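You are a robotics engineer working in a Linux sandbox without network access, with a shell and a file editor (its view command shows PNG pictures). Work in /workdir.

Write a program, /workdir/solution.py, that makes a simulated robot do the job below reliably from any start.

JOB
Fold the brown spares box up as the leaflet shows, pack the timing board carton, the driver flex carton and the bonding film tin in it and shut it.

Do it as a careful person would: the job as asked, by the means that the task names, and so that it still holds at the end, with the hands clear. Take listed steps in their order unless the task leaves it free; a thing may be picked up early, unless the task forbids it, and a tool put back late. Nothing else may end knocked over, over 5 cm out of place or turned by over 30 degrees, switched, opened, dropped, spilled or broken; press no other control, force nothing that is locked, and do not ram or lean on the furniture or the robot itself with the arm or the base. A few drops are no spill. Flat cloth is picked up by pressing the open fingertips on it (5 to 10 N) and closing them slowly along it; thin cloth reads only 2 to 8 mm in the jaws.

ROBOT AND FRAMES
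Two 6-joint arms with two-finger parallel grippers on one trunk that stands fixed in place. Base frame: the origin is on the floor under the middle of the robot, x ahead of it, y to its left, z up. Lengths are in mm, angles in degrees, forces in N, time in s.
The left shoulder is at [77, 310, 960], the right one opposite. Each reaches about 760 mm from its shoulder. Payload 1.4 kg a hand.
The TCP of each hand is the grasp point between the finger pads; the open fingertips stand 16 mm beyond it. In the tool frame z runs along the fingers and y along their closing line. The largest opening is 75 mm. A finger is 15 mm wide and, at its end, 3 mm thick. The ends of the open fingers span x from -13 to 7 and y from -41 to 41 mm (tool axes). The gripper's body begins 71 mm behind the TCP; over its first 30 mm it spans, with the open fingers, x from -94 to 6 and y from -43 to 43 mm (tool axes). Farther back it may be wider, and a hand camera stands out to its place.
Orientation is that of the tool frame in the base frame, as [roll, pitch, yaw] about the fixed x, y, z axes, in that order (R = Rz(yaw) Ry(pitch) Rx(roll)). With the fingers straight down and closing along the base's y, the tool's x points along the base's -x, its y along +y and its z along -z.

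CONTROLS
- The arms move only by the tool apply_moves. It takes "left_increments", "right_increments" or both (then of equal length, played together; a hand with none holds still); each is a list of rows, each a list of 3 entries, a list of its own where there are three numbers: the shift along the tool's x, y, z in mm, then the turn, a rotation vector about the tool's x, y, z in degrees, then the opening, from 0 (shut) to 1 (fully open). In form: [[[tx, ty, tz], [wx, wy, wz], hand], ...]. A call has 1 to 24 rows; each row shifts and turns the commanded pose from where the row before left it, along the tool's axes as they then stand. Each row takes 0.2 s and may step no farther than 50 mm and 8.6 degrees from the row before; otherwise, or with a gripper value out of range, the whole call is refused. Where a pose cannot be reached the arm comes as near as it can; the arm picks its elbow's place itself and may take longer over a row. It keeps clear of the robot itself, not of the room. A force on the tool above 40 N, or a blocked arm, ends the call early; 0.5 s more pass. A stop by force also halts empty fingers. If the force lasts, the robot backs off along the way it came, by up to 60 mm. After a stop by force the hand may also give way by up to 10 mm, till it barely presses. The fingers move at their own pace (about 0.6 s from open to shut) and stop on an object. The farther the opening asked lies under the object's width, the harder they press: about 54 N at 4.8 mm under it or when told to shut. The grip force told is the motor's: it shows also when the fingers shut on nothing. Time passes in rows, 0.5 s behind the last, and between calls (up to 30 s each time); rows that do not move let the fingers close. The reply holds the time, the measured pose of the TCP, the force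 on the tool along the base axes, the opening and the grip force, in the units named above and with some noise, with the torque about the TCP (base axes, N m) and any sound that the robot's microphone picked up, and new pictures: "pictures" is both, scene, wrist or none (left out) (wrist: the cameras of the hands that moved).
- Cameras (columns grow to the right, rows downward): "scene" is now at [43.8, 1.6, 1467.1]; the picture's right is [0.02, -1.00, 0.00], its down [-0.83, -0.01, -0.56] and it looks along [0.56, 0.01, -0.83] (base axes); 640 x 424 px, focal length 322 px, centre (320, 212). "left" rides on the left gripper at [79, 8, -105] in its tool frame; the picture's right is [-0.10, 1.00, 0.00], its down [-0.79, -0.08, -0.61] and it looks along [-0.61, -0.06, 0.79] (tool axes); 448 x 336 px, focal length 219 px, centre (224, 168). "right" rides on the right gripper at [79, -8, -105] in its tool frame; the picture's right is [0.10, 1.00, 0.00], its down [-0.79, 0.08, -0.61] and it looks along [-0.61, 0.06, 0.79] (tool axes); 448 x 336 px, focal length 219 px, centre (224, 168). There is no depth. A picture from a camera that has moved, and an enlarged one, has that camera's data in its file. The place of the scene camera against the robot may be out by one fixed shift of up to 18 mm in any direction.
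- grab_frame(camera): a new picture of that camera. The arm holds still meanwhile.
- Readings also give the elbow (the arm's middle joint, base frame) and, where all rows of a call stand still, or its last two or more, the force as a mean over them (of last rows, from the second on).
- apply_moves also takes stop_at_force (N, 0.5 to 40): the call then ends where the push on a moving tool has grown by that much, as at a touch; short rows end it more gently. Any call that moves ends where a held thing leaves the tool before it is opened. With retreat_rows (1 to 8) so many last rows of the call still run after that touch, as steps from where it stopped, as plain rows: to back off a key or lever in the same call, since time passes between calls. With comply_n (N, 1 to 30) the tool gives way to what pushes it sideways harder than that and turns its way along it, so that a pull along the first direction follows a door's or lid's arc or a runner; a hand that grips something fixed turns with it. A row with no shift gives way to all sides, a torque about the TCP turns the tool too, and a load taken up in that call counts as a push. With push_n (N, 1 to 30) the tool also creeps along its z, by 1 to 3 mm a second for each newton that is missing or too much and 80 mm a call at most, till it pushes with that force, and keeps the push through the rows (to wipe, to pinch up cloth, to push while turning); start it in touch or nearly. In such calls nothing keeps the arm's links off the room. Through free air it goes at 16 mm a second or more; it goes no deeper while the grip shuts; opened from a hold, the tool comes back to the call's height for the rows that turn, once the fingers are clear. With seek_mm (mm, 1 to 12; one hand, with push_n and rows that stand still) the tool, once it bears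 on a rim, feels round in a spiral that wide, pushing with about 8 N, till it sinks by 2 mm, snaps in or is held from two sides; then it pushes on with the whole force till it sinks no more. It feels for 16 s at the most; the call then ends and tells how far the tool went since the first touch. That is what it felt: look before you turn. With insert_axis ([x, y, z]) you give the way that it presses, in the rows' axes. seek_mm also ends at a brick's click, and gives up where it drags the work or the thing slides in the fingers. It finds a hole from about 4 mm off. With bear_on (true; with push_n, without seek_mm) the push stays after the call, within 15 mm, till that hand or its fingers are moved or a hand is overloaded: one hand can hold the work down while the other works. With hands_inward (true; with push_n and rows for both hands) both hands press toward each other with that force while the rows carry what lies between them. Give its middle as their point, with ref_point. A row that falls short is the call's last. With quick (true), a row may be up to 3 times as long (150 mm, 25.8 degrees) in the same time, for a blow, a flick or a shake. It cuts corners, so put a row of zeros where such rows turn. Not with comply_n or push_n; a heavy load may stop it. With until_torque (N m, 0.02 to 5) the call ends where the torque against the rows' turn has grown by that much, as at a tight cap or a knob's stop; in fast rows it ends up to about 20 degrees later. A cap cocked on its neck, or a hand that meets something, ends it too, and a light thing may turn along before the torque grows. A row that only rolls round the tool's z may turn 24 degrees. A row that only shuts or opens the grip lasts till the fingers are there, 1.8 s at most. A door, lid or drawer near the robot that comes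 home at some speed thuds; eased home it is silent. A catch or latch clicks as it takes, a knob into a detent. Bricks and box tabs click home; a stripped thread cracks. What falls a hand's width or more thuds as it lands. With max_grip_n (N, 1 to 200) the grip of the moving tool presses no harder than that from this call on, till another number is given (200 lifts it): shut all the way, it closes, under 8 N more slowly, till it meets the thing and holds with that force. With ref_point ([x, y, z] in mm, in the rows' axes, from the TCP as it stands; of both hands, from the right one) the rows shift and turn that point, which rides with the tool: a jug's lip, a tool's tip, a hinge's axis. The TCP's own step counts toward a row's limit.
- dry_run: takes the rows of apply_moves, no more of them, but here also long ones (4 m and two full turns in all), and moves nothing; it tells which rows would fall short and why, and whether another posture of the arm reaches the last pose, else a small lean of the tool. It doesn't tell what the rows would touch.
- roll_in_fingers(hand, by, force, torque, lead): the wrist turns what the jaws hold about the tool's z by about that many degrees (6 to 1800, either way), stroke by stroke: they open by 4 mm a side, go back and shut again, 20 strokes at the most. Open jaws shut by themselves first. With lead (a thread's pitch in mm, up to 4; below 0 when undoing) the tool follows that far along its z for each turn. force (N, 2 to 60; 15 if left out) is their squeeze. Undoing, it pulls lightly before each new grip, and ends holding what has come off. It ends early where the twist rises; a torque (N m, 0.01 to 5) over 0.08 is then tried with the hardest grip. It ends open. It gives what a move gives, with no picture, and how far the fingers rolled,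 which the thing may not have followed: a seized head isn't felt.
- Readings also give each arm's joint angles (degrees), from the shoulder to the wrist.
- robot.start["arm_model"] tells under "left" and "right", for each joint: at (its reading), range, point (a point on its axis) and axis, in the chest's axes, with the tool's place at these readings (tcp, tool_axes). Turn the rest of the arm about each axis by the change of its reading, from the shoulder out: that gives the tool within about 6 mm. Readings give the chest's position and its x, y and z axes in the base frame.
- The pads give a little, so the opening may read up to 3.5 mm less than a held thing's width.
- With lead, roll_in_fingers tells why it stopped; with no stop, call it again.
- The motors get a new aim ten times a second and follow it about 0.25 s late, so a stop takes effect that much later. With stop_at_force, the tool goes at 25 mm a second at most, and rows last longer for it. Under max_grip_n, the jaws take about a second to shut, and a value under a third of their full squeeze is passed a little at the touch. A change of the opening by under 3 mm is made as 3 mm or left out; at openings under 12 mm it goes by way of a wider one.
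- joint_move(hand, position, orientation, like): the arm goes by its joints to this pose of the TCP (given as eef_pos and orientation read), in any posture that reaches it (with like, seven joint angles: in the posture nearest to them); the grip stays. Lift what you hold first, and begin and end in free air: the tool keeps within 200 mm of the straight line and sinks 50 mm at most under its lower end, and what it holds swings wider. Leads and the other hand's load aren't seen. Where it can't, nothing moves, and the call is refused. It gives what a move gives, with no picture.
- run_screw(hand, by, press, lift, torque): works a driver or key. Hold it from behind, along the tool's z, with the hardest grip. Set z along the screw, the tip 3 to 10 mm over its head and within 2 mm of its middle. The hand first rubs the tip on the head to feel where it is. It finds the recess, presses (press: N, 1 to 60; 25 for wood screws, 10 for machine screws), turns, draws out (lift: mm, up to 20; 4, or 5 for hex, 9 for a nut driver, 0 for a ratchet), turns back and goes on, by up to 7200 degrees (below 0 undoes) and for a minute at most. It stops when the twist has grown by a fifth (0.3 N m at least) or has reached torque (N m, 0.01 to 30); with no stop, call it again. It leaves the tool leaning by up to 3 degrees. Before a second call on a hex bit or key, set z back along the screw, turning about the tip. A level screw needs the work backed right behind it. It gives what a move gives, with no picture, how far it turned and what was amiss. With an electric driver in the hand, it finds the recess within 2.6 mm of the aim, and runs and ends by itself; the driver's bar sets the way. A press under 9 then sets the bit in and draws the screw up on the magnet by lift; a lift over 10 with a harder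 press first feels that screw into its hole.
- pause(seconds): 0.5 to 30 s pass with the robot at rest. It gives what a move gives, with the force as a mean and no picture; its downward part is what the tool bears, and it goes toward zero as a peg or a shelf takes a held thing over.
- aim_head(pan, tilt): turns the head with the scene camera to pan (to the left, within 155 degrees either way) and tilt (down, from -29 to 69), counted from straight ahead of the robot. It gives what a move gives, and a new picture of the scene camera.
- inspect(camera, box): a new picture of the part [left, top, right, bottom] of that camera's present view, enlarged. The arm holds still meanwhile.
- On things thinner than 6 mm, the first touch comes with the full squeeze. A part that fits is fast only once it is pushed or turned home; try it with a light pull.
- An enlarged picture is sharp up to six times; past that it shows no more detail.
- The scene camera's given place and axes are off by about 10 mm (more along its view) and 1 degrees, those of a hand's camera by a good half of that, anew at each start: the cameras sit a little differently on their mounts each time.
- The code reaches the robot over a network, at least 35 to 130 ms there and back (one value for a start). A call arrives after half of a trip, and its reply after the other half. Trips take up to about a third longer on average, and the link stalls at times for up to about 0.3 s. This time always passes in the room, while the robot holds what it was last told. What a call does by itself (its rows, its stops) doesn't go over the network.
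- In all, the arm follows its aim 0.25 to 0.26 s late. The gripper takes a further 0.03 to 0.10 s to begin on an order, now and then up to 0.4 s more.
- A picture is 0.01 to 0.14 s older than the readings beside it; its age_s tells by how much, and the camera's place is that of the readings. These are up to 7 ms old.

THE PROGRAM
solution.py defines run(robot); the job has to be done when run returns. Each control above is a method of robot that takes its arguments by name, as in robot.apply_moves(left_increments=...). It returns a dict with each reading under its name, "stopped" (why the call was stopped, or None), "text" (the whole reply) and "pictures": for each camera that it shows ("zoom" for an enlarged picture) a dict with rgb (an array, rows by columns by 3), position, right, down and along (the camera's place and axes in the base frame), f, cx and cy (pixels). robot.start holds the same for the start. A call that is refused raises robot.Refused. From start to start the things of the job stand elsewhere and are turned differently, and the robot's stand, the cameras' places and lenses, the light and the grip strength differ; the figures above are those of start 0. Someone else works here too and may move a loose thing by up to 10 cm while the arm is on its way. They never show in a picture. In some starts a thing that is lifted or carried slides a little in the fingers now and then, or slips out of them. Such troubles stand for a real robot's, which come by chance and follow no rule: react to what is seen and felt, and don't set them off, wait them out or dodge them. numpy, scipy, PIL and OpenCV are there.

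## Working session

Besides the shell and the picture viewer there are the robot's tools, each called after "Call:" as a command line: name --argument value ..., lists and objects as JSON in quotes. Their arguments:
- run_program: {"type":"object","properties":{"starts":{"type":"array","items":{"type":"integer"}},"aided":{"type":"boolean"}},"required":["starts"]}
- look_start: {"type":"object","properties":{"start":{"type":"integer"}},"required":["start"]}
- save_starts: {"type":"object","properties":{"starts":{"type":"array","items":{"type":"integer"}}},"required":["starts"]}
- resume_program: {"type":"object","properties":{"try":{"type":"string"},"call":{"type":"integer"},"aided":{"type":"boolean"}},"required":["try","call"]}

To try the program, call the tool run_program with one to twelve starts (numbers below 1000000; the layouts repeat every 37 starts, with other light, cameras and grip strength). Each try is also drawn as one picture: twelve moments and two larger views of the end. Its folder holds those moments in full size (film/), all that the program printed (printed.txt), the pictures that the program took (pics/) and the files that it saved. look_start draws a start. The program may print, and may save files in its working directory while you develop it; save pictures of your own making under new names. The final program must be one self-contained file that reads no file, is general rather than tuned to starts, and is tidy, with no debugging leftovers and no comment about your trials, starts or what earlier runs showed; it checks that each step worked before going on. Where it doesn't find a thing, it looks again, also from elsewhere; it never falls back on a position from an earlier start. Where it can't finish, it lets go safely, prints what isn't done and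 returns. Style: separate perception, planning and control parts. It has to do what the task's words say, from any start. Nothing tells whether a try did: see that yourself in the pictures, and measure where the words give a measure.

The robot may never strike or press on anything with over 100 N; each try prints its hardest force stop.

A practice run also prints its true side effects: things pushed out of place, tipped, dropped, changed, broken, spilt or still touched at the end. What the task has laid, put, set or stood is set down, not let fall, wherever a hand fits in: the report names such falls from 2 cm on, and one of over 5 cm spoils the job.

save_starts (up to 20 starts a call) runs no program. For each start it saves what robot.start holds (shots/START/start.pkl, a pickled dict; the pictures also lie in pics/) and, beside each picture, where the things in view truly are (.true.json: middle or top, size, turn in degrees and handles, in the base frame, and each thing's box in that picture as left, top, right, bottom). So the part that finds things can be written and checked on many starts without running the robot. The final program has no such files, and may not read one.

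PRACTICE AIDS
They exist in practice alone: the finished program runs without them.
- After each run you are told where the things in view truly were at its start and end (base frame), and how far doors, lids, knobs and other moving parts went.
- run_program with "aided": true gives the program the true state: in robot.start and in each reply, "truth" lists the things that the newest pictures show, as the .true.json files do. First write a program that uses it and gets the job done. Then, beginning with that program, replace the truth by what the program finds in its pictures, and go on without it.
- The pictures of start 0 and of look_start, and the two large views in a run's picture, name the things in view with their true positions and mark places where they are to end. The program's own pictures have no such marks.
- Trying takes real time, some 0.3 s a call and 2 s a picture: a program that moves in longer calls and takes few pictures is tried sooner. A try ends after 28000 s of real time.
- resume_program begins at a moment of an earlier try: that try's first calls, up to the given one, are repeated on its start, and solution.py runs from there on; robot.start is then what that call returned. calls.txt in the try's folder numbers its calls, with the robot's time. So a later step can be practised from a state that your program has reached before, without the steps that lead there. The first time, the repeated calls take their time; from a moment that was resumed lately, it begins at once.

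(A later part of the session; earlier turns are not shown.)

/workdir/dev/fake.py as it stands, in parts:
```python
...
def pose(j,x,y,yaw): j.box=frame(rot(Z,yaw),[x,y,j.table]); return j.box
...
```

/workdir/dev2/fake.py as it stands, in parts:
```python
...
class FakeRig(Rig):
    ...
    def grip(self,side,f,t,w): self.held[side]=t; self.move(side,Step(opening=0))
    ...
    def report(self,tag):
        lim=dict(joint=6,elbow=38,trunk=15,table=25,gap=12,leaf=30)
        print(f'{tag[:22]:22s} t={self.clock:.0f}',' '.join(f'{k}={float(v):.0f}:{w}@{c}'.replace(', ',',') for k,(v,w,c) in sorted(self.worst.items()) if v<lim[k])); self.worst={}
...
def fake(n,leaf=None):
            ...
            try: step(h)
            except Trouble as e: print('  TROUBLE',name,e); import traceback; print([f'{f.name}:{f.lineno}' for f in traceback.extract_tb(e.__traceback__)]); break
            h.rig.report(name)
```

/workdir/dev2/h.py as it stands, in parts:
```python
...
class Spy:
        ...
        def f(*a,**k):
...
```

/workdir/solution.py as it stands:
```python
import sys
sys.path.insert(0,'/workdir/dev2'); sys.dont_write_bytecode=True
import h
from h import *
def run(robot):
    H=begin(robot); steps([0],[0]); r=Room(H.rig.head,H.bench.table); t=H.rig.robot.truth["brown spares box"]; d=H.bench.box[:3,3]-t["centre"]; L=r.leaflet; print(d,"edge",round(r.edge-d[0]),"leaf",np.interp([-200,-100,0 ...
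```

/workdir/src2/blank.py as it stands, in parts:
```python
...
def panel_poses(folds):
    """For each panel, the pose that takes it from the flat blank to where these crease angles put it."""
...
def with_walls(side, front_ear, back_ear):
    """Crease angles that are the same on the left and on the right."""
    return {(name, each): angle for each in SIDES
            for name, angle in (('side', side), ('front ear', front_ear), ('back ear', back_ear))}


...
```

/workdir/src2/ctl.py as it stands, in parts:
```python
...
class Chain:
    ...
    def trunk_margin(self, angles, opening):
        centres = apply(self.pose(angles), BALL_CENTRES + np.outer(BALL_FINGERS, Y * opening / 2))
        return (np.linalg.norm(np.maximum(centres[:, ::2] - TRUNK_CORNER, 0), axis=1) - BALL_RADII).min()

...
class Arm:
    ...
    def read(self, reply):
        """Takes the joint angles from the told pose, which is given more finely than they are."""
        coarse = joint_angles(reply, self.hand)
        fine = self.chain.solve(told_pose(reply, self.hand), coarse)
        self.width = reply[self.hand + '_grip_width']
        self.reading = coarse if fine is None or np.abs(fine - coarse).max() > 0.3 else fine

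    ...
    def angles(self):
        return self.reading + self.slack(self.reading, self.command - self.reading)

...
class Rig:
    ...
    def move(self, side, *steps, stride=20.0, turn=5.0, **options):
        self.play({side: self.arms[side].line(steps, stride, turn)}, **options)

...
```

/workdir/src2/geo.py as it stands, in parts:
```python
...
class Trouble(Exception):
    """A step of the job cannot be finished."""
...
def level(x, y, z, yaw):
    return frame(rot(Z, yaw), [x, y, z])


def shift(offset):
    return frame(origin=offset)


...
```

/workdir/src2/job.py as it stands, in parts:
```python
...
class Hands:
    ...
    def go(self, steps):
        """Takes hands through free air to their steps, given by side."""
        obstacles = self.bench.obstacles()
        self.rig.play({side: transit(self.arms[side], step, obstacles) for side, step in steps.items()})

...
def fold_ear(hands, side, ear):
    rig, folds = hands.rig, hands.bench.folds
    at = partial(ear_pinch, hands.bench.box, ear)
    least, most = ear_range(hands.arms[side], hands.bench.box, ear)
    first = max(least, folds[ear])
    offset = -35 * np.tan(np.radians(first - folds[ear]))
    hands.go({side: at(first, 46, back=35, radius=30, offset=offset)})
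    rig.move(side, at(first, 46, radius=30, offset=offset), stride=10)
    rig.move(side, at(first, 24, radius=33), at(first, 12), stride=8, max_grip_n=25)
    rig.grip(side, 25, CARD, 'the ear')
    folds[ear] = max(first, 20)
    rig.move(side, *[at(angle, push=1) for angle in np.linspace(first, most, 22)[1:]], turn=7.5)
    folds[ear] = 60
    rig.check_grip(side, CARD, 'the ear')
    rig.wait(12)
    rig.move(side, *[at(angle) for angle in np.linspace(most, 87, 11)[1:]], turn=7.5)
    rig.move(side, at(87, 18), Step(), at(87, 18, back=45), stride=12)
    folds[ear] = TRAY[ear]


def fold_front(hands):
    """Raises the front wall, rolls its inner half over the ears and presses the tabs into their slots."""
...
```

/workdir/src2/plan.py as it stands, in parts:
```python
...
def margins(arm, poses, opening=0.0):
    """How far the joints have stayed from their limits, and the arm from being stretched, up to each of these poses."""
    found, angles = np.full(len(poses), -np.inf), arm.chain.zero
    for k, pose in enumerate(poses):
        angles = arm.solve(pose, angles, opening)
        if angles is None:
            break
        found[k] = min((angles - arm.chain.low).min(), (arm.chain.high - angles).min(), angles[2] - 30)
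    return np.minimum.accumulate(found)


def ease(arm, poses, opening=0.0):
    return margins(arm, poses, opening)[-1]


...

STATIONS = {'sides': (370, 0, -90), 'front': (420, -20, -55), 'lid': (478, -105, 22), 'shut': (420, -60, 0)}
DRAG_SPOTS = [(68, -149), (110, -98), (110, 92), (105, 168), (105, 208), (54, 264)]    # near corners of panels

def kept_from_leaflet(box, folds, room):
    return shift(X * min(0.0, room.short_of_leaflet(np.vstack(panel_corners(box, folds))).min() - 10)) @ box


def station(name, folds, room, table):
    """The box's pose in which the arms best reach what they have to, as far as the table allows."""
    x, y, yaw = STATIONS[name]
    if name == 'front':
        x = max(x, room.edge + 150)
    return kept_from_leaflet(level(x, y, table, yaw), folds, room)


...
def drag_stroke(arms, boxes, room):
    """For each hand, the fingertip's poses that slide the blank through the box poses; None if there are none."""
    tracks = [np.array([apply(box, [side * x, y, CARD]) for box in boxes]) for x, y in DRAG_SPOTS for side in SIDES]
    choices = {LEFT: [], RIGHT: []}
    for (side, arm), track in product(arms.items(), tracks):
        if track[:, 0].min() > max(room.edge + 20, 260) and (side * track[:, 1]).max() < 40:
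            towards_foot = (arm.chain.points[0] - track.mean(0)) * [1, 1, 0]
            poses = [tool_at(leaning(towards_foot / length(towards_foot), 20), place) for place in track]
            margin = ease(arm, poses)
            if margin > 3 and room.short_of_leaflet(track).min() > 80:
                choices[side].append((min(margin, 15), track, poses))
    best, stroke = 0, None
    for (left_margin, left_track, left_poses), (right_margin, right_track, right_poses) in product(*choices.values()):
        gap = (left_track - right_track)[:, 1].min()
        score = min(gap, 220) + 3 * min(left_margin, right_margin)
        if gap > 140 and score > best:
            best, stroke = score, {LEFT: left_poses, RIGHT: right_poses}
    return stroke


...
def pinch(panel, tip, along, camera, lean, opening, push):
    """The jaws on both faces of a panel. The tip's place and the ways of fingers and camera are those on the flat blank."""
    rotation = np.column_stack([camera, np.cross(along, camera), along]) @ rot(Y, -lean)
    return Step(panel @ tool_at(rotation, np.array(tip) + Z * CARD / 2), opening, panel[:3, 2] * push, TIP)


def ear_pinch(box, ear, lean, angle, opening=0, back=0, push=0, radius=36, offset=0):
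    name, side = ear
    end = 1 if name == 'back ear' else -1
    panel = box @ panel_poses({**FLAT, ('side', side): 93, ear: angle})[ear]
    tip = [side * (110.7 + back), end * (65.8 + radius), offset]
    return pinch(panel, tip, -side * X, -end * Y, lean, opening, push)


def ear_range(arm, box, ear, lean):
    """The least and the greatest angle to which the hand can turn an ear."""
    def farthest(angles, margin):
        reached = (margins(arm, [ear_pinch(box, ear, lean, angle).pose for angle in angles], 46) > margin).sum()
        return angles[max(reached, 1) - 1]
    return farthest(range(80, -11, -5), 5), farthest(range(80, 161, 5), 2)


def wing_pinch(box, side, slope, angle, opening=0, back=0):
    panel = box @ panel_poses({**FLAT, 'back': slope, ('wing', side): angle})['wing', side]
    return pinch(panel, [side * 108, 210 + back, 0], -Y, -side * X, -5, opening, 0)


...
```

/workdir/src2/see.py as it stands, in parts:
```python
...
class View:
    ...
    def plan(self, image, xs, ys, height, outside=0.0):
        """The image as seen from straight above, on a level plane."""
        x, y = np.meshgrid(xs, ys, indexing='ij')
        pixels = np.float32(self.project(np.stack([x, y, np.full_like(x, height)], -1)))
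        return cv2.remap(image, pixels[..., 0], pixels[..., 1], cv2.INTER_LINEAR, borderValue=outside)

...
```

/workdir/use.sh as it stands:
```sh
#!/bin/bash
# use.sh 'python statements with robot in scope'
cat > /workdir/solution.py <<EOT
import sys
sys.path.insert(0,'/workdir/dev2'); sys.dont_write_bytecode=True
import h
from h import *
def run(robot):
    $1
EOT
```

```bash
cd /workdir && python3 - <<'E'
s=open('src2/plan.py').read()
i=s.index('def ear_range'); j=s.index('def wing_pinch')
s=s[:i]+'''def ear_sweep(arm, box, ear):
    """The lean with which the hand turns an ear farthest, and the least and the greatest angle that it reaches so."""
    def farthest(lean, angles, margin):
        reached = (margins(arm, [ear_pinch(box, ear, lean, angle).pose for angle in angles], 46) > margin).sum()
        return angles[max(reached, 1) - 1]

    sweeps = [(lean, farthest(lean, range(80, -11, -5), 5), farthest(lean, range(80, 161, 5), 2)) for lean in (15, 20, 25, 30)]
    lean, least, most = max(sweeps, key=lambda sweep: sweep[2] - 2 * sweep[1] - sweep[0])
    if least > 40 or most < 125:
        raise Trouble('the ear lies out of reach')
    return lean, least, most


'''+s[j:]
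open('src2/plan.py','w').write(s)
s=open('src2/job.py').read()
s=s.replace('''    at = partial(ear_pinch, hands.bench.box, ear)
    least, most = ear_range(hands.arms[side], hands.bench.box, ear)
''','''    lean, least, most = ear_sweep(hands.arms[side], hands.bench.box, ear)
    at = partial(ear_pinch, hands.bench.box, ear, lean)
''')
open('src2/job.py','w').write(s)
E
cd dev2 && cat > t7.py <<'E'
from fake import *
import copy
job.make_way=lambda h:None
for leaf in (625,660):
  for st in ((420,-20,-55),(420,-20,-45),(420,-40,-40),(420,-50,-32)):
    h=fake(12,leaf); plan.STATIONS['front']=st; b=h.bench; b.items={}; b.room.edge=160
    b.box=h.station('sides'); b.folds.update(with_walls(90,90,87))
    try: fold_front(h)
    except Trouble as e: print('TROUBLE',e, end=' '); import traceback; print([f'{f.name}:{f.lineno}' for f in traceback.extract_tb(e.__traceback__)][1:4])
    h.rig.report(f'{leaf} {st[2]} {b.box[0,3]:.0f}')
E
time python3 t7.py
```

```text
625 -55 349            t=60 trunk=-26:l@latch_front:355
625 -45 371            t=61 trunk=-21:l@latch_front:355
625 -40 382            t=61 trunk=-9:l@latch_front:355
625 -32 397            t=61 joint=5:l5@latch_front:360 trunk=11:l@latch_front:355
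660 -55 384            t=60 trunk=-11:l@latch_front:355
660 -45 406            t=61 trunk=10:l@latch_front:355
660 -40 417            t=61 
660 -32 420            t=61 
real	0m13.280s
user	0m13.284s
sys	0m0.159s
```

```bash
cd /workdir && python3 - <<'E'
s=open('src2/plan.py').read()
s=s.replace('''STATIONS = {'sides': (370, 0, -90), 'front': (420, -20, -55), 'lid': (478, -105, 22), 'shut': (420, -60, 0)}
''','''STATIONS = {'sides': [(370, 0, -90)],                                       # x, y and yaw; the best first
            'front': [(420, -20, -55), (420, -35, -44), (420, -50, -34)],
            'lid': [(478, -105, 22)],
            'shut': [(420, -60, 0)]}
''')
s=s.replace('''    x, y, yaw = STATIONS[name]
    if name == 'front':
        x = max(x, room.edge + 150)
    return kept_from_leaflet(level(x, y, table, yaw), folds, room)
''','''    for x, y, yaw in STATIONS[name]:
        box = kept_from_leaflet(level(max(x, room.edge + 150) if name == 'front' else x, y, table, yaw), folds, room)
        if box[0, 3] > x - 12:
            break
    return box
''')
open('src2/plan.py','w').write(s)
E
cd dev2; (timeout 550 python3 fake.py 4 99 15 2 > ../tmp/f1.txt 2>&1 &) ; timeout 550 python3 fake.py 4 99 7 18; sleep 5; cat ../tmp/f1.txt
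```

```text
== start 7 158.0 645.0
draw the blank into pl t=123 leaf=11:r@drag:160 trunk=-9:r@drag:160
fold the left side up  t=160 
fold the right side up t=197 
set the sides upright  t=229 
fold the right ears in t=307 joint=3:r5@fold_ear:265 leaf=11:l@fold_ears:250 trunk=1:r@fold_ear:261
fold the left ears in  t=384 joint=3:l5@fold_ear:265 leaf=11:r@fold_ears:250 trunk=1:l@fold_ear:261
roll the front wall    t=445 
fold the back wall and t=565 leaf=12:r@raise_back:411
pack the timing board  t=592 
pack the driver flex c t=615 
pack the bonding film  t=637 
shut the box           t=691 
== start 18 294.0 794.0
draw the blank into pl t=77 trunk=13:r@drag:160
fold the left side up  t=114 
fold the right side up t=150 
set the sides upright  t=182 
fold the right ears in t=259 joint=2:r5@fold_ear:265
fold the left ears in  t=335 joint=2:l5@fold_ear:265
roll the front wall    t=395 
fold the back wall and t=515 
pack the timing board  t=543 
pack the driver flex c t=569 
pack the bonding film  t=590 
shut the box           t=645 
== start 15 158.0 625.0
draw the blank into pl t=60 
fold the left side up  t=93 
fold the right side up t=127 
set the sides upright  t=158 
  TROUBLE fold the right ears in the right hand cannot reach [237. -99. 781.]
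['<module>:72', 'fold_ears:249', 'fold_ear:261', 'move:305', 'line:193']
== start 2 158.0 660.0
draw the blank into pl t=92 
fold the left side up  t=129 
fold the right side up t=165 
set the sides upright  t=197 
fold the right ears in t=274 joint=2:r5@fold_ear:265 leaf=12:l@fold_ears:250
fold the left ears in  t=350 joint=2:l5@fold_ear:265 leaf=12:r@fold_ears:250
roll the front wall    t=412 
fold the back wall and t=532 leaf=27:r@raise_back:411
pack the timing board  t=558 
pack the driver flex c t=582 trunk=7:r@pick:548
pack the bonding film  t=604 
shut the box           t=658 
```

```bash
cd /workdir && python3 - <<'E'
s=open('src2/plan.py').read()
s=s.replace('''    """How far the joints have stayed from their limits, and the arm from being stretched, up to each of these poses."""''','''    """How far the arm has stayed from its joints' limits, from being stretched and from the trunk, up to each pose."""''')
s=s.replace('''        found[k] = min((angles - arm.chain.low).min(), (arm.chain.high - angles).min(), angles[2] - 30)
''','''        found[k] = min((angles - arm.chain.low).min(), (arm.chain.high - angles).min(), angles[2] - 30,
                       arm.chain.trunk_margin(angles, opening))
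''')
s=s.replace("            margin = ease(arm, poses)\n","            margin = min(ease(arm, poses), ease(arm, [shift(-20 * X - 7 * Z) @ pose for pose in poses]))\n")
i=s.index('def ear_sweep'); j=s.index('def wing_pinch')
s=s[:i]+'''def ear_reach(box, ear, lean, angle, rest, back=0):
    """The open jaws round an ear that rests at a smaller angle than the one to which they are turned."""
    return ear_pinch(box, ear, lean, angle, 46, back, radius=30, offset=-35 * np.tan(np.radians(angle - rest)))


def ear_sweep(arm, box, ear, rest):
    """The lean with which the hand turns an ear best, and the angles at which it then takes it and turns back."""
    sweeps = []
    for lean in (15, 20, 25, 30):
        firsts = [angle for angle in np.arange(rest, rest + 51, 4) if ease(arm, [ear_reach(box, ear, lean, angle, rest).pose], 46) > 5]
        lasts = np.arange(80, 161, 5)
        lasts = lasts[margins(arm, [ear_pinch(box, ear, lean, angle).pose for angle in lasts], 20) > 2]
        if firsts and lasts.max(initial=0) >= 125:
            sweeps.append((lean, firsts[0], lasts[-1]))
    if not sweeps:
        raise Trouble('the ear lies out of reach')
    return max(sweeps, key=lambda sweep: sweep[2] - 2 * sweep[1] - sweep[0])


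'''+s[j:]
open('src2/plan.py','w').write(s)
s=open('src2/job.py').read()
i=s.index('    rig, folds = hands.rig, hands.bench.folds\n    lean, least'); j=s.index("    rig.move(side, at(first, 24, radius=33)")
s=s[:i]+'''    rig, box, folds = hands.rig, hands.bench.box, hands.bench.folds
    lean, first, most = ear_sweep(hands.arms[side], box, ear, folds[ear])
    at = partial(ear_pinch, box, ear, lean)
    hands.go({side: ear_reach(box, ear, lean, first, folds[ear], back=35)})
    rig.move(side, ear_reach(box, ear, lean, first, folds[ear]), stride=10)
'''+s[j:]
open('src2/job.py','w').write(s)
E
cd dev2 && cat > t7.py <<'E'
from fake import *
h=fake(12)
for x in (325,335,345,355,370):
    box=level(x,0,740,-90)
    for e in (('front ear',RIGHT),('back ear',RIGHT)):
        try: print(x,e,ear_sweep(h.arms[RIGHT],box,e,-13))
        except Trouble as t: print(x,t)
E
time python3 t7.py;  (timeout 550 python3 fake.py 4 10 15 > ../tmp/f1.txt 2>&1 &) ; timeout 550 python3 fake.py 4 5 7 17 8; sleep 5; cat ../tmp/f1.txt
```

```text
325 the ear lies out of reach
325 ('back ear', 1) (15, np.int64(-13), np.int64(150))
335 the ear lies out of reach
335 ('back ear', 1) (15, np.int64(-13), np.int64(150))
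345 ('front ear', 1) (25, np.int64(27), np.int64(155))
345 ('back ear', 1) (15, np.int64(-13), np.int64(150))
355 ('front ear', 1) (20, np.int64(27), np.int64(160))
355 ('back ear', 1) (15, np.int64(-13), np.int64(150))
370 ('front ear', 1) (15, np.int64(23), np.int64(160))
370 ('back ear', 1) (15, np.int64(-13), np.int64(150))
== start 7 158.0 645.0
draw the blank into pl t=124 leaf=11:r@drag:160
== start 17 158.0 700.0
draw the blank into pl t=102 elbow=17:l@drag:152 leaf=28:l@drag:160 trunk=7:l@drag:160
== start 8 234.0 734.0
draw the blank into pl t=112 elbow=26:l@drag:152
== start 15 158.0 625.0
draw the blank into pl t=60 
fold the left side up  t=93 
fold the right side up t=127 
set the sides upright  t=158 
  TROUBLE fold the right ears in the ear lies out of reach
['<module>:72', 'fold_ears:249', 'fold_ear:256', 'ear_sweep:295']
real	0m5.055s
user	0m5.061s
sys	0m0.139s
```

```bash
cd /workdir && python3 - <<'E'
s=open('src2/plan.py').read()
i=s.index('def ear_pinch'); j=s.index('def wing_pinch')
s=s[:i]+'''def ear_pinch(box, ear, angle, opening=0, back=0, push=0, lean=15, radius=36, offset=0):
    name, side = ear
    end = 1 if name == 'back ear' else -1
    panel = box @ panel_poses({**FLAT, ('side', side): 93, ear: angle})[ear]
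    tip = [side * (110.7 + back), end * (65.8 + radius), offset]
    return pinch(panel, tip, -side * X, -end * Y, lean, opening, push)


def ear_reach(box, ear, rest, angle, lean, back=0):
    """The open jaws round an ear that rests at a smaller angle than the one to which they are turned."""
    return ear_pinch(box, ear, angle, 46, back, lean=lean, radius=30, offset=-35 * np.tan(np.radians(angle - rest)))


def ear_sweep(arm, box, ear, rest):
    """The angle and the lean at which the hand takes an ear, and the greatest angle to which it can turn it."""
    starts = sorted(product(np.arange(rest, rest + 51, 4), range(15, 41, 5)), key=lambda start: 2 * start[0] + start[1])
    start = next((each for each in starts if ease(arm, [ear_reach(box, ear, rest, *each).pose], 46) > 5), None)
    ends = np.arange(80, 161, 5)
    end = ends[margins(arm, [ear_pinch(box, ear, angle).pose for angle in ends], 20) > 2].max(initial=0)
    if start is None or end < 125:
        raise Trouble('the ear lies out of reach')
    return *start, end


'''+s[j:]
open('src2/plan.py','w').write(s)
s=open('src2/job.py').read()
i=s.index('    lean, first, most = ear_sweep'); j=s.index("    folds[ear] = 60")
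s=s[:i]+'''    first, lean, most = ear_sweep(hands.arms[side], box, ear, folds[ear])
    at, reach = partial(ear_pinch, box, ear), partial(ear_reach, box, ear, folds[ear], first, lean)
    hands.go({side: reach(back=35)})
    rig.move(side, reach(), stride=10)
    rig.move(side, at(first, 24, lean=lean, radius=33), at(first, 12, lean=lean), stride=8, max_grip_n=25)
    rig.grip(side, 25, CARD, 'the ear')
    folds[ear] = max(first, 20)
    rig.move(side, *[at(angle, push=1, lean=np.interp(angle, (first, 110), (lean, 15)))
                     for angle in np.linspace(first, most, 22)[1:]], turn=7.5)
'''+s[j:]
open('src2/job.py','w').write(s)
E
cd dev2 ; time python3 t7.py;  timeout 550 python3 fake.py 4 12 15
```

```text
325 the ear lies out of reach
325 ('back ear', 1) (np.int64(-13), 15, np.int64(150))
335 ('front ear', 1) (np.int64(35), 35, np.int64(160))
335 ('back ear', 1) (np.int64(-13), 15, np.int64(150))
345 ('front ear', 1) (np.int64(27), 25, np.int64(160))
345 ('back ear', 1) (np.int64(-13), 15, np.int64(150))
355 ('front ear', 1) (np.int64(27), 20, np.int64(160))
355 ('back ear', 1) (np.int64(-13), 15, np.int64(150))
370 ('front ear', 1) (np.int64(23), 15, np.int64(160))
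370 ('back ear', 1) (np.int64(-13), 15, np.int64(150))
== start 15 158.0 625.0
draw the blank into pl t=60 
fold the left side up  t=93 
fold the right side up t=127 
set the sides upright  t=158 
fold the right ears in t=237 joint=5:r5@fold_ear:263 leaf=11:l@fold_ears:250 trunk=7:r@fold_ear:259
fold the left ears in  t=315 joint=5:l5@fold_ear:263 leaf=11:r@fold_ears:250 trunk=7:l@fold_ear:259
roll the front wall    t=376 trunk=5:l@latch_front:354
fold the back wall and t=495 leaf=-8:r@raise_back:410
real	0m4.830s
user	0m4.918s
sys	0m0.084s
```

```bash
cd /workdir && ./use.sh 'H=begin(robot); steps(range(16),quiet=range(4))'
```

```text
(no output)
```

Call:
run_program --starts '[12]' --aided true

```text
start 12: the program ran to its end; ended at 694 s after 405 calls; force stops 0; side effects: none; picture: runs/066_start12/film.png
truly, at the start (base frame, mm): brown spares box middle [407.0, 56.0, 741.0], turned -94.0 degrees; timing board carton middle [461.0, 271.0, 749.0], turned -92.0 degrees; brown spares box inside top [408.0, 56.0, 743.0], turned -94.0 degrees; driver flex carton middle [341.0, -255.0, 749.0], turned -70.0 degrees; bonding film tin middle [511.0, -257.0, 749.0], turned -98.0 degrees; brown spares box front wall middle [315.0, 63.0, 741.0], turned to -0.0 degrees (shut 90.0, open 0.0); brown spares box wall top middle [289.0, 65.0, 741.0], turned to -0.0 degrees (shut 90.0, open 0.0); brown spares box inner wall middle [264.0, 66.0, 741.0], turned to 0.0 degrees (shut 90.0, open 0.0); brown spares box left front ear middle [321.0, 172.0, 741.0], turned to -0.0 degrees (shut 90.0, open 0.0); brown spares box left side middle [415.0, 165.0, 741.0], turned to 0.0 degrees (shut 90.0, open 0.0); brown spares box right front ear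 middle [304.0, -46.0, 741.0], turned to -0.0 degrees (shut 90.0, open 0.0); brown spares box right side middle [398.0, -53.0, 741.0], turned to 0.0 degrees (shut 90.0, open 0.0); brown spares box back wall middle [498.0, 49.0, 741.0], turned to -0.0 degrees (shut 90.0, open 0.0); brown spares box left back ear middle [506.0, 158.0, 741.0], turned to 0.0 degrees (shut 90.0, open 0.0); brown spares box right back ear middle [489.0, -60.0, 741.0], turned to 0.0 degrees (shut 90.0, open 0.0); brown spares box lid middle [584.0, 43.0, 741.0], turned to 0.0 degrees (shut 90.0, open 0.0)
truly, at the end (base frame, mm): brown spares box middle [472.0, 14.0, 742.0], turned -50.0 degrees; timing board carton middle [456.0, 349.0, 749.0], turned -91.0 degrees; brown spares box inside top [474.0, 15.0, 743.0], turned -50.0 degrees; driver flex carton middle [341.0, -255.0, 749.0], turned -70.0 degrees; bonding film tin middle [511.0, -257.0, 749.0], turned -98.0 degrees; brown spares box inner wall middle [416.0, -33.0, 787.0], turned to 73.8 degrees (shut 90.0, open 0.0); brown spares box wall top middle [398.0, -47.0, 781.0], turned to 45.2 degrees (shut 90.0, open 0.0); brown spares box front wall middle [409.0, -39.0, 760.0], turned to 52.7 degrees (shut 90.0, open 0.0); brown spares box left front ear middle [383.0, 17.0, 765.0], turned to 87.6 degrees (shut 90.0, open 0.0); brown spares box right side middle [528.0, -53.0, 764.0], turned to 87.3 degrees (shut 90.0, open 0.0); brown spares box left side middle [416.0, 81.0, 764.0], turned to 87.7 degrees (shut 90.0, open 0.0); brown spares box right back ear middle [564.0, 9.0, 765.0], turned to 86.6 degrees (shut 90.0, open 0.0); brown spares box left back ear middle [484.0, 105.0, 765.0], turned to 85.9 degrees (shut 90.0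, open 0.0); brown spares box back wall middle [543.0, 73.0, 742.0], turned to -0.0 degrees (shut 90.0, open 0.0); brown spares box lid middle [609.0, 128.0, 742.0], turned to -0.0 degrees (shut 90.0, open 0.0); brown spares box right lid wing middle [675.0, 54.0, 742.0], turned to 0.9 degrees (shut 90.0, open 0.0)
truly, parts that move: brown spares box front wall turns from 90 (shut) to 0 (open) degrees: -0 at the start, -0 to 91.4 on the way, 52.7 at the end; brown spares box wall top turns from 90 (shut) to 0 (open) degrees: -0 at the start, -0.3 to 86.5 on the way, 45.2 at the end; brown spares box inner wall turns from 90 (shut) to 0 (open) degrees: 0 at the start, -0.2 to 126.2 on the way, 73.8 at the end; brown spares box left front ear turns from 90 (shut) to 0 (open) degrees: -0 at the start, -23 to 160.5 on the way, 87.6 at the end; brown spares box left side turns from 90 (shut) to 0 (open) degrees: 0 at the start, 0 to 146.1 on the way, 87.7 at the end; brown spares box right front ear turns from 90 (shut) to 0 (open) degrees: -0 at the start, -23 to 160.4 on the way, 87.5 at the end; brown spares box right side turns from 90 (shut) to 0 (open) degrees: 0 at the start, 0 to 146.2 on the way, 87.3 at the end; brown spares box back wall turns from 90 (shut) to 0 (open) degrees: -0 at the start, -4 to 1.2 on the way, -0 at the end
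4 draw the blank into  call 97 t=138 (376,9,-90) 
5 fold the left side u call 116 t=172 (377,12,-90) Ls=70
6 fold the right side  call 138 t=212 (377,10,-90) Ls=69 Rs=70
7 set the sides uprigh call 162 t=248 (379,10,-91) Lfe=-10 Ls=87 Rfe=-10 Rs=87 Lbe=-10 Rbe=-10
8 fold the right ears  call 187 t=329 (378,8,-90) Lfe=-10 Ls=87 Rfe=87 Rs=87 Lbe=-10 Rbe=87
9 fold the left ears i call 212 t=412 (377,10,-91) Lfe=88 Ls=88 Rfe=87 Rs=87 Lbe=86 Rbe=87
  !! 241 squeeze_front:366 stopped in row 3 (right hand): the held thing left the tool; the commanded pose is now the measured one
While trying to roll the front wall: a move was cut short (stopped in row 3 (right hand): the held thing left the tool; the commanded pose is now the measured one).
While trying to roll the front wall: the left hand does not hold the wall.
While trying to roll the front wall: the tabs have not clicked home.
While trying to roll the front wall: the tabs have not clicked home.
10 roll the front wall FAILED call 405 t=694 (472,14,-50) front=53 top=45 inner=74 Lfe=88 Ls=88 Rfe=88 Rs=87 Lbe=86 Rbe=87
```

```bash
cd /workdir/runs/066_start12 && grep -E "LOOK|ITEM|CAL" log.txt | head -40; awk '$1>=226 && $1<=246' log.txt
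```

```text
  LOOK 7 find_blank:113 share 1.00 [14.9  2.6] -0.9
  CAL left 1 0.03 [-0.8 -0.9 -1.7 -0.1 -0.8  0.1] [ 7.6 -2.3  6.5]
  CAL left 3 0.23 [ 0.6 -0.7  0.  -1.3 -0.6  2.4] [14.   9.4  3.9]
  LOOK 34 calibrate:126 share 1.00 [14.9  2.6] -0.9
  CAL left 10 0.52 [ 0.5  0.3 -0.5 -1.6 -0.2  2.2] [13.3  9.1  7.1]
  CAL right 1 0.02 [-0.4 -0.1 -0.6  1.4  1.4  1. ] [15.5  6.5  8.8]
  CAL right 3 0.25 [ 0.  -2.   1.   2.6  1.5  1.3] [29.3  6.1 -5.8]
  LOOK 61 calibrate:126 share 1.00 [14.9  2.6] -1.0
  CAL right 12 0.64 [-0.2 -0.5 -0.3  2.8  1.5  1.1] [23.7  7.6  2.7]
  ITEM 62 find_item:473 timing board carton True [-0.  -6.5] -0.6 z 749.0 0
  ITEM 63 find_item:473 driver flex carton True [-6.2 -4.3] -0.7 z 749.0 0
  ITEM 64 find_item:473 bonding film tin True [-7.3 -6.2] 6.4 z 749.0 0
  ITEM 66 pick:538 timing board carton True [ 0.1 -7.7] -0.9 z 749.0 0
  LOOK 81 make_way:506 share 1.00 [-3.6 -5.7] -1.0
  ITEM 82 find_item:473 timing board carton True [ 1.3 -6.2] -0.7 z 749.0 0
  LOOK 89 draw_into_place:147 share 1.00 [-3.6 -5.7] -0.5
  ITEM 90 find_item:473 timing board carton True [ 1.4 -6. ] -0.9 z 749.0 0
  ITEM 91 find_item:473 driver flex carton True [-6.4 -4.1] -0.9 z 749.0 0
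  LOOK 97 draw_into_place:147 share 1.00 [-3.6 -5.7] -0.7
  LOOK 116 fold_side:188 share 1.00 [-3.9 -5.3] -0.9 Ls 71/70
  LOOK 138 fold_side:188 share 0.99 [-3.8 -5. ] -0.9 Rs 71/70
  LOOK 162 set_sides:231 share 0.88 [-4.2 -5.5] -0.3 Ls 89/87 Rs 87/87
  LOOK 187 fold_ears:251 share 0.92 [-4.  -5.6] -1.1
  LOOK 212 fold_ears:251 share 1.00 [-4.  -5.6] -0.2
  ITEM 213 find_item:473 timing board carton True [ 1.4 -5.9] -0.9 z 749.0 0
  LOOK 224 carry:84 share 0.99 [-3.6 -6.9] -0.4
  LOOK 248 attempt:683 share 0.94 [-3.4 -6.1] -0.6 front 42/40 inner 42/50
  ITEM 249 find_item:473 timing board carton True [ 1.4 -6.1] -0.8 z 749.0 0
  LOOK 263 attempt:683 share 0.94 [-3.4 -6. ] -0.6 front 42/40 inner 42/50
  ITEM 264 find_item:473 timing board carton True [ 1.4 -6. ] -0.9 z 749.0 0
  LOOK 278 carry:84 share 0.97 [-3.2 -6.1] -1.1
  LOOK 335 attempt:683 share 0.94 [-3.3 -7. ] -1.0 front 53/53 inner 71/71
  ITEM 336 find_item:473 timing board carton True [ 1.4 -6. ] -1.0 z 749.0 0
  LOOK 350 carry:84 share 0.79 [-3.3 -5.5] -0.9
226 raise_front:305 t=434 Ls=83 back=1 (427,-8,-54,tilt 4) |l [-90 13 21] miss[-3 4 -2] F[-1 0 1] w2.4 |r [18 -185 -1] miss[-2 -5 -3] F[0 1 -1] w0.0
227 raise_front:306 t=434 (427,-8,-54,tilt 4) |r [19 -184 0] miss[-1 -4 -2] F[-1 1 1] w0.0
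228 raise_front:306 t=435 (427,-8,-54,tilt 4) |r [20 -179 3] miss[-0 1 1] F[-0 -0 1] w0.0
229 raise_front:307 t=437 Ls=85 (430,-2,-51,tilt 4) |l [-94 13 22] miss[-6 4 -2] F[-0 -5 0] w2.4 |r [27 -153 1] miss[7 2 -1] F[-2 7 0] w0.0
230 raise_front:309 t=439 front=14 top=12 inner=11 Ls=92 (432,4,-48) |l [-96 14 10] miss[-9 6 7] F[3 -6 -27] w2.7 |r [30 -133 23] miss[10 21 13] F[-2 6 -1] w0.0
231 raise_front:311 t=441 front=36 (432,4,-48) |r [28 -112 52] miss[8 28 16] F[-0 2 0] w0.0
232 raise_front:312 t=444 front=71 top=9 inner=8 (432,4,-48) |r [21 -72 80] miss[1 10 2] F[1 5 -1] w0.0
233 roll_front:319 t=446 front=91 Lfe=90 Rfe=91 (432,4,-48) |r [24 -58 79] miss[4 10 6] F[0 2 0] w54.3
234 roll_front:320 t=447 top=26 inner=12 (432,4,-48) |r [23 -42 80] miss[3 19 5] F[1 6 -1] w54.0
235 roll_front:322 t=449 top=51 (432,4,-48) |r [22 -27 66] miss[2 22 -3] F[1 6 -2] w54.3
236 roll_front:322 t=450 top=67 inner=21 Rfe=93 (432,4,-48) |r [25 -19 49] miss[5 19 -6] F[1 2 -5] w54.6
237 roll_front:322 t=451 top=69 inner=25 (432,4,-48) |r [25 -19 47] miss[5 17 -2] F[0 -1 -3] w54.6
238 latch_front:341 t=452 top=71 inner=29 (431,3,-49) |r [23 -24 42] miss[3 12 -7] F[-0 1 -4] w45.3
239 latch_front:342 t=454 top=73 inner=60 (431,2,-49) |r [24 -32 27] miss[4 5 -17] F[1 -1 -4] w33.6
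240 latch_front:343 t=455 front=89 inner=80 Rfe=91 (431,2,-49) |r [26 -41 20] miss[6 4 -12] F[-1 1 -5] w22.8
241 squeeze_front:366 t=457 inner=97 (431,2,-49) |r [25 -62 18] miss[5 1 -2] F[0 0 0] w13.8
242 squeeze_front:366 t=458 (431,2,-49) 
243 back_off:100 t=459 top=69 inner=85 (430,2,-50) |r [24 -58 19] miss[-0 3 -0] F[0 -1 -2] w27.6
244 back_off:101 t=461 front=51 top=42 inner=52 Rfe=89 (430,-1,-50) |r [40 -62 76] miss[1 -0 -1] F[-1 -1 1] w25.2
245 leave_wall:65 t=464 front=40 top=40 Ls=74 (466,-1,-44) |l [-69 36 133] miss[18 27 64] F[1 1 1] w20.4
246 attempt:683 t=469 (466,-1,-44) |l [-464 148 224] miss[-9 -7 20] F[-0 1 -0] w20.4 |r [223 -405 205] miss[1 1 1] F[-1 -1 -1] w28.2
```

```bash
cd /workdir && grep -n "def front" -A62 dev/ops.py | sed -n 1,110p; grep -l "left the tool" runs/*/printed.txt runs/*/text.txt 2>/dev/null
```

```text
186:def front2(j,G,s=RIGHT,f=-1,lo=22,along=20,lean=-15):
187-    g=j.rig; F=Jaws(j.box@crease_frame('front',along),f,lean); h=-s; out=F.crease[:3,0]; S=lambda x,z,t,p=(0,0):F.step(INNER,x+2.7,z,t,0,p)
188-    up=turn_about(np.array([0,279.,0]),X,-4.5)@turn_about(np.array([-86.5,0,0]),Y,-6)
189-    j.go({s:S(112,40,-lo).pose},0,height=65)
190-    g.move_both({h:[Step(j.box@up@G,push=np.zeros(3))],s:[S(108,2,-lo)]},stride=10); g.settle(s,within=2); jrep('lifted',j,s,F); zoom('lifted',at=(0,-80,0))
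191-    g.move_both({h:[Step(push=out*1),Step(push=out*5)],s:[S(84,2,-lo,(-1,0)),S(83,2,-lo,(-6,0))]},stride=8); jrep('under',j,s,F); print(tip(h))
192-    g.move_both({h:[Step(j.box@shift(Z*2)@G,push=5*out-4*Z),Step(j.box@G,push=-20*Z+4*out)],s:[S(83,5,-lo,(-6,3)),S(82,10,-lo,(-6,4))]},stride=5); jrep('down',j,s,F); print(tip(h))
193-    g.move(s,S(68,36,-lo,(-5,2)),stride=6); jrep('scooped',j,s,F)
194-    g.move(s,S(47,64,-12,(-3,0)),S(10,78,-8,(-3,0)),stride=8); jrep('upright',j,s,F)
195-    return F
196-def roll2(j,F,s=RIGHT):
197-    g=j.rig; S=lambda x,z,t,p=(0,0),w=0:F.step(INNER,x,z,t,w,p)
198-    g.move(s,S(-5,82,-5,(-6,0)),stride=8); jrep('r up',j,s,F,INNER)
199-    g.move(s,S(-22,76,0,(-6,-3)),stride=6); jrep('r 45',j,s,F,INNER)
200-    g.move(s,S(-33,58,0,(-2,-7)),stride=6); jrep('r 80',j,s,F,INNER)
201-    g.move(s,S(-35,48,0,(0,-9)),stride=6); jrep('r 90',j,s,F,INNER); zoom('flat')
202-    g.move(s,S(-35,44,8,(0,-9),50),stride=6); jrep('r open',j,s,F,INNER)
203-    g.move(s,S(-32,30,0,(2,-8),44),stride=5); jrep('r down',j,s,F,INNER)
204-    g.move(s,S(-25,18,0,(2,-4),34),stride=5); jrep('r down2',j,s,F,INNER); zoom('down')
205-    g.move(s,F.step(0,-3,14,0,0),max_grip_n=30); jrep('r shut',j,s,F,INNER)
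206-    g.move(s,F.step(0,-3,14,0,0),max_grip_n=200); jrep('r shut2',j,s,F,INNER)
207-def follow(j,h,G):
208-    p=j.arms[h].pose; R=(p@inverse(G))[:3,:3]; R=rot(Z,yaw_of(R)); o=p[:3,3]-R@G[:3,3]; j.box=frame(R,[*o[:2],j.table])
209-    print('  follow',j.box[:2,3],round(yaw_of(j.box),1),tbox())
210-def roll3(j,G,s=RIGHT,f=-1,along=20,lean=-15):
211-    g=j.rig; follow(j,-s,G); F=Jaws(j.box@crease_frame('front',along),f,lean); j.F=F
212-    S=lambda x,z,t,p=(0,0),w=58,o=None:F.step(INNER,x,z,t,w,p,o)
213-    g.move(s,*[S(10-w/5,79,-8+w/20,(-3,0),w) for w in np.linspace(0,58,9)[1:]],stride=8); jrep('r open',j,s,F,INNER)
214-    g.move(s,S(-10,80,-3,(-6,0)),stride=8); jrep('r up',j,s,F,INNER)
215-    g.move(s,S(-24,72,0,(-6,-4)),stride=6); jrep('r 45',j,s,F,INNER)
216-    g.move(s,S(-36,56,-5,(-4,-7)),stride=6); jrep('r 80',j,s,F,INNER)
217-    g.move(s,S(-38,49,-15,(-3,-8)),stride=6); jrep('r 90',j,s,F,INNER); zoom('flat')
218-    g.move(s,S(-38,49,-15,(-3,-8),44,30),Step(),max_grip_n=4); jrep('r close',j,s,F,INNER)
219-    g.move(s,S(-38,46,-15,(-3,-12),42,20),S(-36,38,-12,(-3,-12),40,20),stride=3); jrep('r down',j,s,F,INNER)
220-    g.move(s,S(-30,24,-5,(-2,-6),32,10),stride=4); jrep('r down2',j,s,F,INNER); zoom('down')
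221-    g.move(s,F.step(0,-3,16,0,0,(-2,0)),stride=5,max_grip_n=15); jrep('r shut',j,s,F,INNER)
222-    g.move(s,F.step(0,-3,14,0,0),max_grip_n=200); jrep('r shut2',j,s,F,INNER)
223-    return F
224-def roll4(j,G,s=RIGHT,f=-1,along=20,lean=-15):
225-    g=j.rig; follow(j,-s,G); F=Jaws(j.box@crease_frame('front',along),f,lean); j.F=F
226-    S=lambda x,z,t,p=(0,0),w=58,o=None:F.step(INNER,x,z,t,w,p,o)
227-    g.move(s,*[S(10-w/5,73,-8+w/20,(-3,0),w) for w in np.linspace(0,54,9)[1:]],stride=8); jrep('r open',j,s,F,INNER)
228-    g.move(s,S(-8,75,-3,(-7,0),54),stride=8); jrep('r up',j,s,F,INNER)
229-    g.move(s,S(-20,69,0,(-7,-5),54),stride=6); jrep('r 45',j,s,F,INNER)
230-    g.move(s,S(-31,55,-5,(-5,-9),54),stride=6); jrep('r 80',j,s,F,INNER)
231-    g.move(s,S(-33,49,-15,(-4,-9),54),stride=6); jrep('r 90',j,s,F,INNER)
232-    g.move(s,S(-33,49,-15,(-3,-9),40,26),Step(),max_grip_n=4); jrep('r close',j,s,F,INNER)
233-    g.move(s,S(-32,44,-15,(-3,-12),38,20),stride=3); jrep('r down',j,s,F,INNER)
234-    g.move(s,S(-24,32,-8,(-2,-6),28,10),stride=4); jrep('r down2',j,s,F,INNER)
235-    return F
236-def top_press(j,h,x=55,lean=30,y=-65.3): return shift(Z*46)@hold_pose(j,(h*x,y),270,90-90*h,lean)
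237-def lid_split(e): return {'back':min(e*.88,90),'lid':e-min(e*.88,90)}
238-def lid_finger(j,s,e,push=(0,0),off=0,out=0,k=.25,lean=40,y=180):
239-    P=j.box@panel_poses(lid_split(e))['lid']
240-    R=j.box[:3,:3]@rot(X,k*e)@rot(Y,s*lean)@upright(-Y)
241-    c=max(0,cos((1-k)*e)); depth=14*c/np.tan(np.radians(lean))+6.5-2.5*c
242-    return Step(tool_at(R,apply(P,[s*(105+out),y,-depth-off])),0,P[:3,:3]@[-s*push[0],0,push[1]],TIP)
243-def raise_lid(j,G,s=RIGHT,top=145):
244-    g=j.rig; h=-s; L=lambda *a,**k:lid_finger(j,s,*a,**k); up=shift(Z*27)
245-    rp=lambda t:print(' ',t,tip(s),frc(s),ang(),tbox(),cgap())
246-    def raised(st): st.pose=up@st.pose; return st
247-    j.go({s:shift(Z*50)@L(0,out=32).pose},0,height=65)
248-    g.move_both({h:[Step(up@j.box@G,push=np.zeros(3))],s:[raised(L(0,out=32))]},stride=10); g.settle(s,h,within=2); rp('lifted')
runs/034_start12/printed.txt
runs/039_start12/printed.txt
runs/066_start12/printed.txt
runs/034_start12/text.txt
runs/039_start12/text.txt
runs/066_start12/text.txt
```

```bash
cd /workdir/runs/066_start12 && awk '/^--- 240$/,/^--- 246$/' text.txt | grep -E "^---|left_eef|left_contact|stopped|right_eef" | cut -c1-150; grep -n "left the tool" -B3 -A3 ../039_start12/printed.txt | cut -c1-220 | head -20; grep -n "stop" ../../src/ctl.py | head
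```

```text
--- 240
left_eef_pos: [374.7, 73.4, 764.4]
left_contact_force: [2.2, 4.5, 26.4]
right_eef_pos: [395.6, -48.7, 781.4]
--- 241
left_eef_pos: [377.3, 72.6, 767.5]
left_contact_force: [0.8, 0.9, 0.9]
right_eef_pos: [393.5, -50.2, 780.9]
stopped in row 3 (right hand): the held thing left the tool; the commanded pose is now the measured on
--- 242
left_eef_pos: [378.1, 72.5, 767.4]
left_contact_force: [1.5, -0.5, 0.4]
right_eef_pos: [393.8, -50.4, 780.8]
--- 243
left_eef_pos: [378.0, 72.3, 767.3]
left_contact_force: [-0.3, -0.7, 0.0]
right_eef_pos: [395.3, -48.7, 780.9]
--- 244
left_eef_pos: [378.6, 70.6, 767.5]
left_contact_force: [0.6, -0.4, 0.9]
right_eef_pos: [404.3, -64.3, 837.8]
--- 245
left_eef_pos: [412.1, 74.7, 886.6]
left_contact_force: [-1.0, -0.1, -1.3]
right_eef_pos: [404.8, -64.4, 838.4]
--- 246
1-36.05925115226687 50.39449373572444
2-  down [57.1 -1.3] tilt -4 w 75.0 F [  1.4   0.2 -10.5] Lfear=83 Lside=69 Rfear=83 Rside=70 Lbear=71 Rbear=77 [392.  27. -92.   0.]
3-  closed [49.9 -0.6] tilt -4 w 66.6 F [ -2.2  -1.1 -11.4] top=1 Lfear=82 Lside=69 Rfear=83 Rside=70 Lbear=71 Rbear=77 [391.  27. -92.   0.]
4:  !! 150 stopped (right hand): the held thing left the tool; the commanded pose is now the measured one []
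5-Traceback (most recent call last):
6-  File "<frozen runpy>", line 203, in _run_module_as_main
7-  File "<frozen runpy>", line 88, in _run_code
127:        """Takes the present readings as the command, as the robot does after a stop."""
273:            if reply['stopped'] or 'out of reach' in reply['text']:
276:                    if not reply['stopped']:
278:                raise Trouble('a move was stopped: ' + (reply['stopped'] or 'out of reach'))
```

```bash
cd /workdir/runs/066_start12 && awk '$1>=265 && $1<=334' log.txt | cut -c1-170 | sed -n '14,48p'
```

```text
281 catch_front:331 t=518 front=91 Lfe=111 Rfe=112 (438,-14,-53) |r [24 -69 43] miss[4 2 10] F[-2 15 -10] w75.0
282 catch_front:334 t=520 (444,-11,-50) |r [18 -70 46] miss[-2 1 12] F[-3 10 -10] w51.6
283 latch_front:341 t=522 Lfe=105 Rfe=105 (446,-11,-49) |r [19 -38 53] miss[-1 -2 4] F[-1 5 -13] w25.8
284 latch_front:342 t=523 top=43 inner=53 (446,-11,-49) |r [19 -40 52] miss[-1 -3 8] F[-1 4 -20] w20.1
285 latch_front:343 t=525 inner=68 (446,-11,-49) |r [19 -48 48] miss[-1 -3 16] F[-2 7 -14] w14.7
286 squeeze_front:366 t=527 top=47 inner=69 Lfe=100 Rfe=100 (446,-11,-49) |r [19 -62 45] miss[-1 1 25] F[-3 5 -12] w16.5
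287 squeeze_front:367 t=528 inner=72 (446,-11,-49) |r [19 -61 46] miss[-1 3 31] F[-4 -1 -14] w15.6
288 squeeze_front:368 t=529 top=59 inner=107 Lfe=91 Rfe=91 (446,-11,-49) |r [18 -65 46] miss[-2 -1 31] F[-3 3 -14] w6.6
289 squeeze_front:369 t=530 inner=110 (446,-11,-49) |r [18 -65 46] miss[-2 -1 31] F[-3 3 -15] w6.3
290 squeeze_front:373 t=531 inner=111 Ls=88 (446,-11,-49) |r [18 -65 45] miss[-2 -1 30] F[-2 3 -18] w6.3
291 leave_wall:65 t=534 top=56 inner=120 (447,-10,-49) |l [-96 19 97] miss[-1 19 28] F[-1 -1 -0] w20.4
292 latch_front:351 t=536 (447,-10,-50) |l [-52 -39 130] miss[19 26 58] F[-2 -1 1] w0.0
293 latch_front:352 t=537 (447,-10,-50) |l [-46 -40 111] miss[19 25 55] F[0 0 -1] w0.0
294 latch_front:353 t=538 (447,-10,-50) |l [-41 -54 81] miss[24 11 25] F[3 0 -1] w0.0
295 latch_front:353 t=538 (447,-10,-50) |l [-56 -64 64] miss[9 1 8] F[-1 -0 -1] w0.0
296 latch_front:353 t=539 (447,-10,-50) |l [-70 -50 55] miss[-5 15 -1] F[0 1 -1] w0.0
297 latch_front:353 t=540 (447,-10,-50) |l [-59 -46 68] miss[6 19 12] F[-1 0 0] w0.0
298 latch_front:354 t=543 (447,-10,-50) |l [-74 -41 28] miss[-12 24 -19] F[-1 0 -9] w0.0
299 latch_front:355 t=545 front=87 top=49 inner=98 Lfe=89 Rfe=89 (446,-10,-50) |r [17 -57 46] miss[-3 8 31] F[-2 -1 -8] w30.0
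300 latch_front:356 t=547 front=81 top=44 inner=71 (446,-10,-50) |l [-53 -39 84] miss[13 25 25] F[-3 0 0] w0.0
301 squeeze_front:366 t=548 inner=81 (458,3,-50) |r [13 -53 45] miss[-7 10 25] F[1 1 -6] w17.7
302 squeeze_front:367 t=550 inner=85 (458,3,-51) |r [12 -52 45] miss[-8 12 30] F[-0 1 -12] w15.0
303 squeeze_front:368 t=551 front=90 top=41 inner=126 Rs=89 (458,3,-51) |r [13 -49 45] miss[-7 15 30] F[0 1 -12] w6.0
304 squeeze_front:369 t=552 (458,3,-51) |r [12 -49 45] miss[-8 15 30] F[-1 1 -11] w6.0
305 squeeze_front:373 t=553 (458,3,-51) |r [12 -48 45] miss[-8 16 30] F[-1 1 -17] w6.0
306 latch_front:351 t=554 (458,3,-51) |l [-61 -24 98] miss[11 24 26] F[1 -1 1] w0.0
307 latch_front:352 t=555 (458,3,-51) |l [-49 -24 91] miss[16 24 35] F[1 -0 -1] w0.0
308 latch_front:353 t=556 (458,3,-51) |l [-45 -41 74] miss[20 8 18] F[-1 -0 -0] w0.0
309 latch_front:353 t=557 (458,3,-51) |l [-63 -47 58] miss[2 1 2] F[0 0 -1] w0.0
310 latch_front:353 t=557 Ls=89 (458,3,-51) |l [-65 -47 56] miss[0 1 -1] F[2 1 -1] w0.0
311 latch_front:354 t=560 (458,3,-51,tilt 1) |l [-60 -48 55] miss[2 1 8] F[5 -0 -27] w0.0
312 latch_front:355 t=562 front=88 top=86 inner=77 (458,2,-51,tilt 2) |r [13 -41 45] miss[-7 7 30] F[-1 0 -10] w30.0
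313 latch_front:356 t=565 front=77 top=49 inner=71 Ls=88 Rs=87 (458,2,-51) |l [-59 -47 74] miss[7 1 14] F[-2 -1 0] w0.0
314 squeeze_front:366 t=566 front=82 inner=82 (459,3,-51) |r [13 -52 45] miss[-7 11 25] F[-1 -0 -8] w15.3
315 squeeze_front:367 t=567 (459,3,-51) |r [14 -51 45] miss[-6 13 30] F[0 2 -12] w15.0
```

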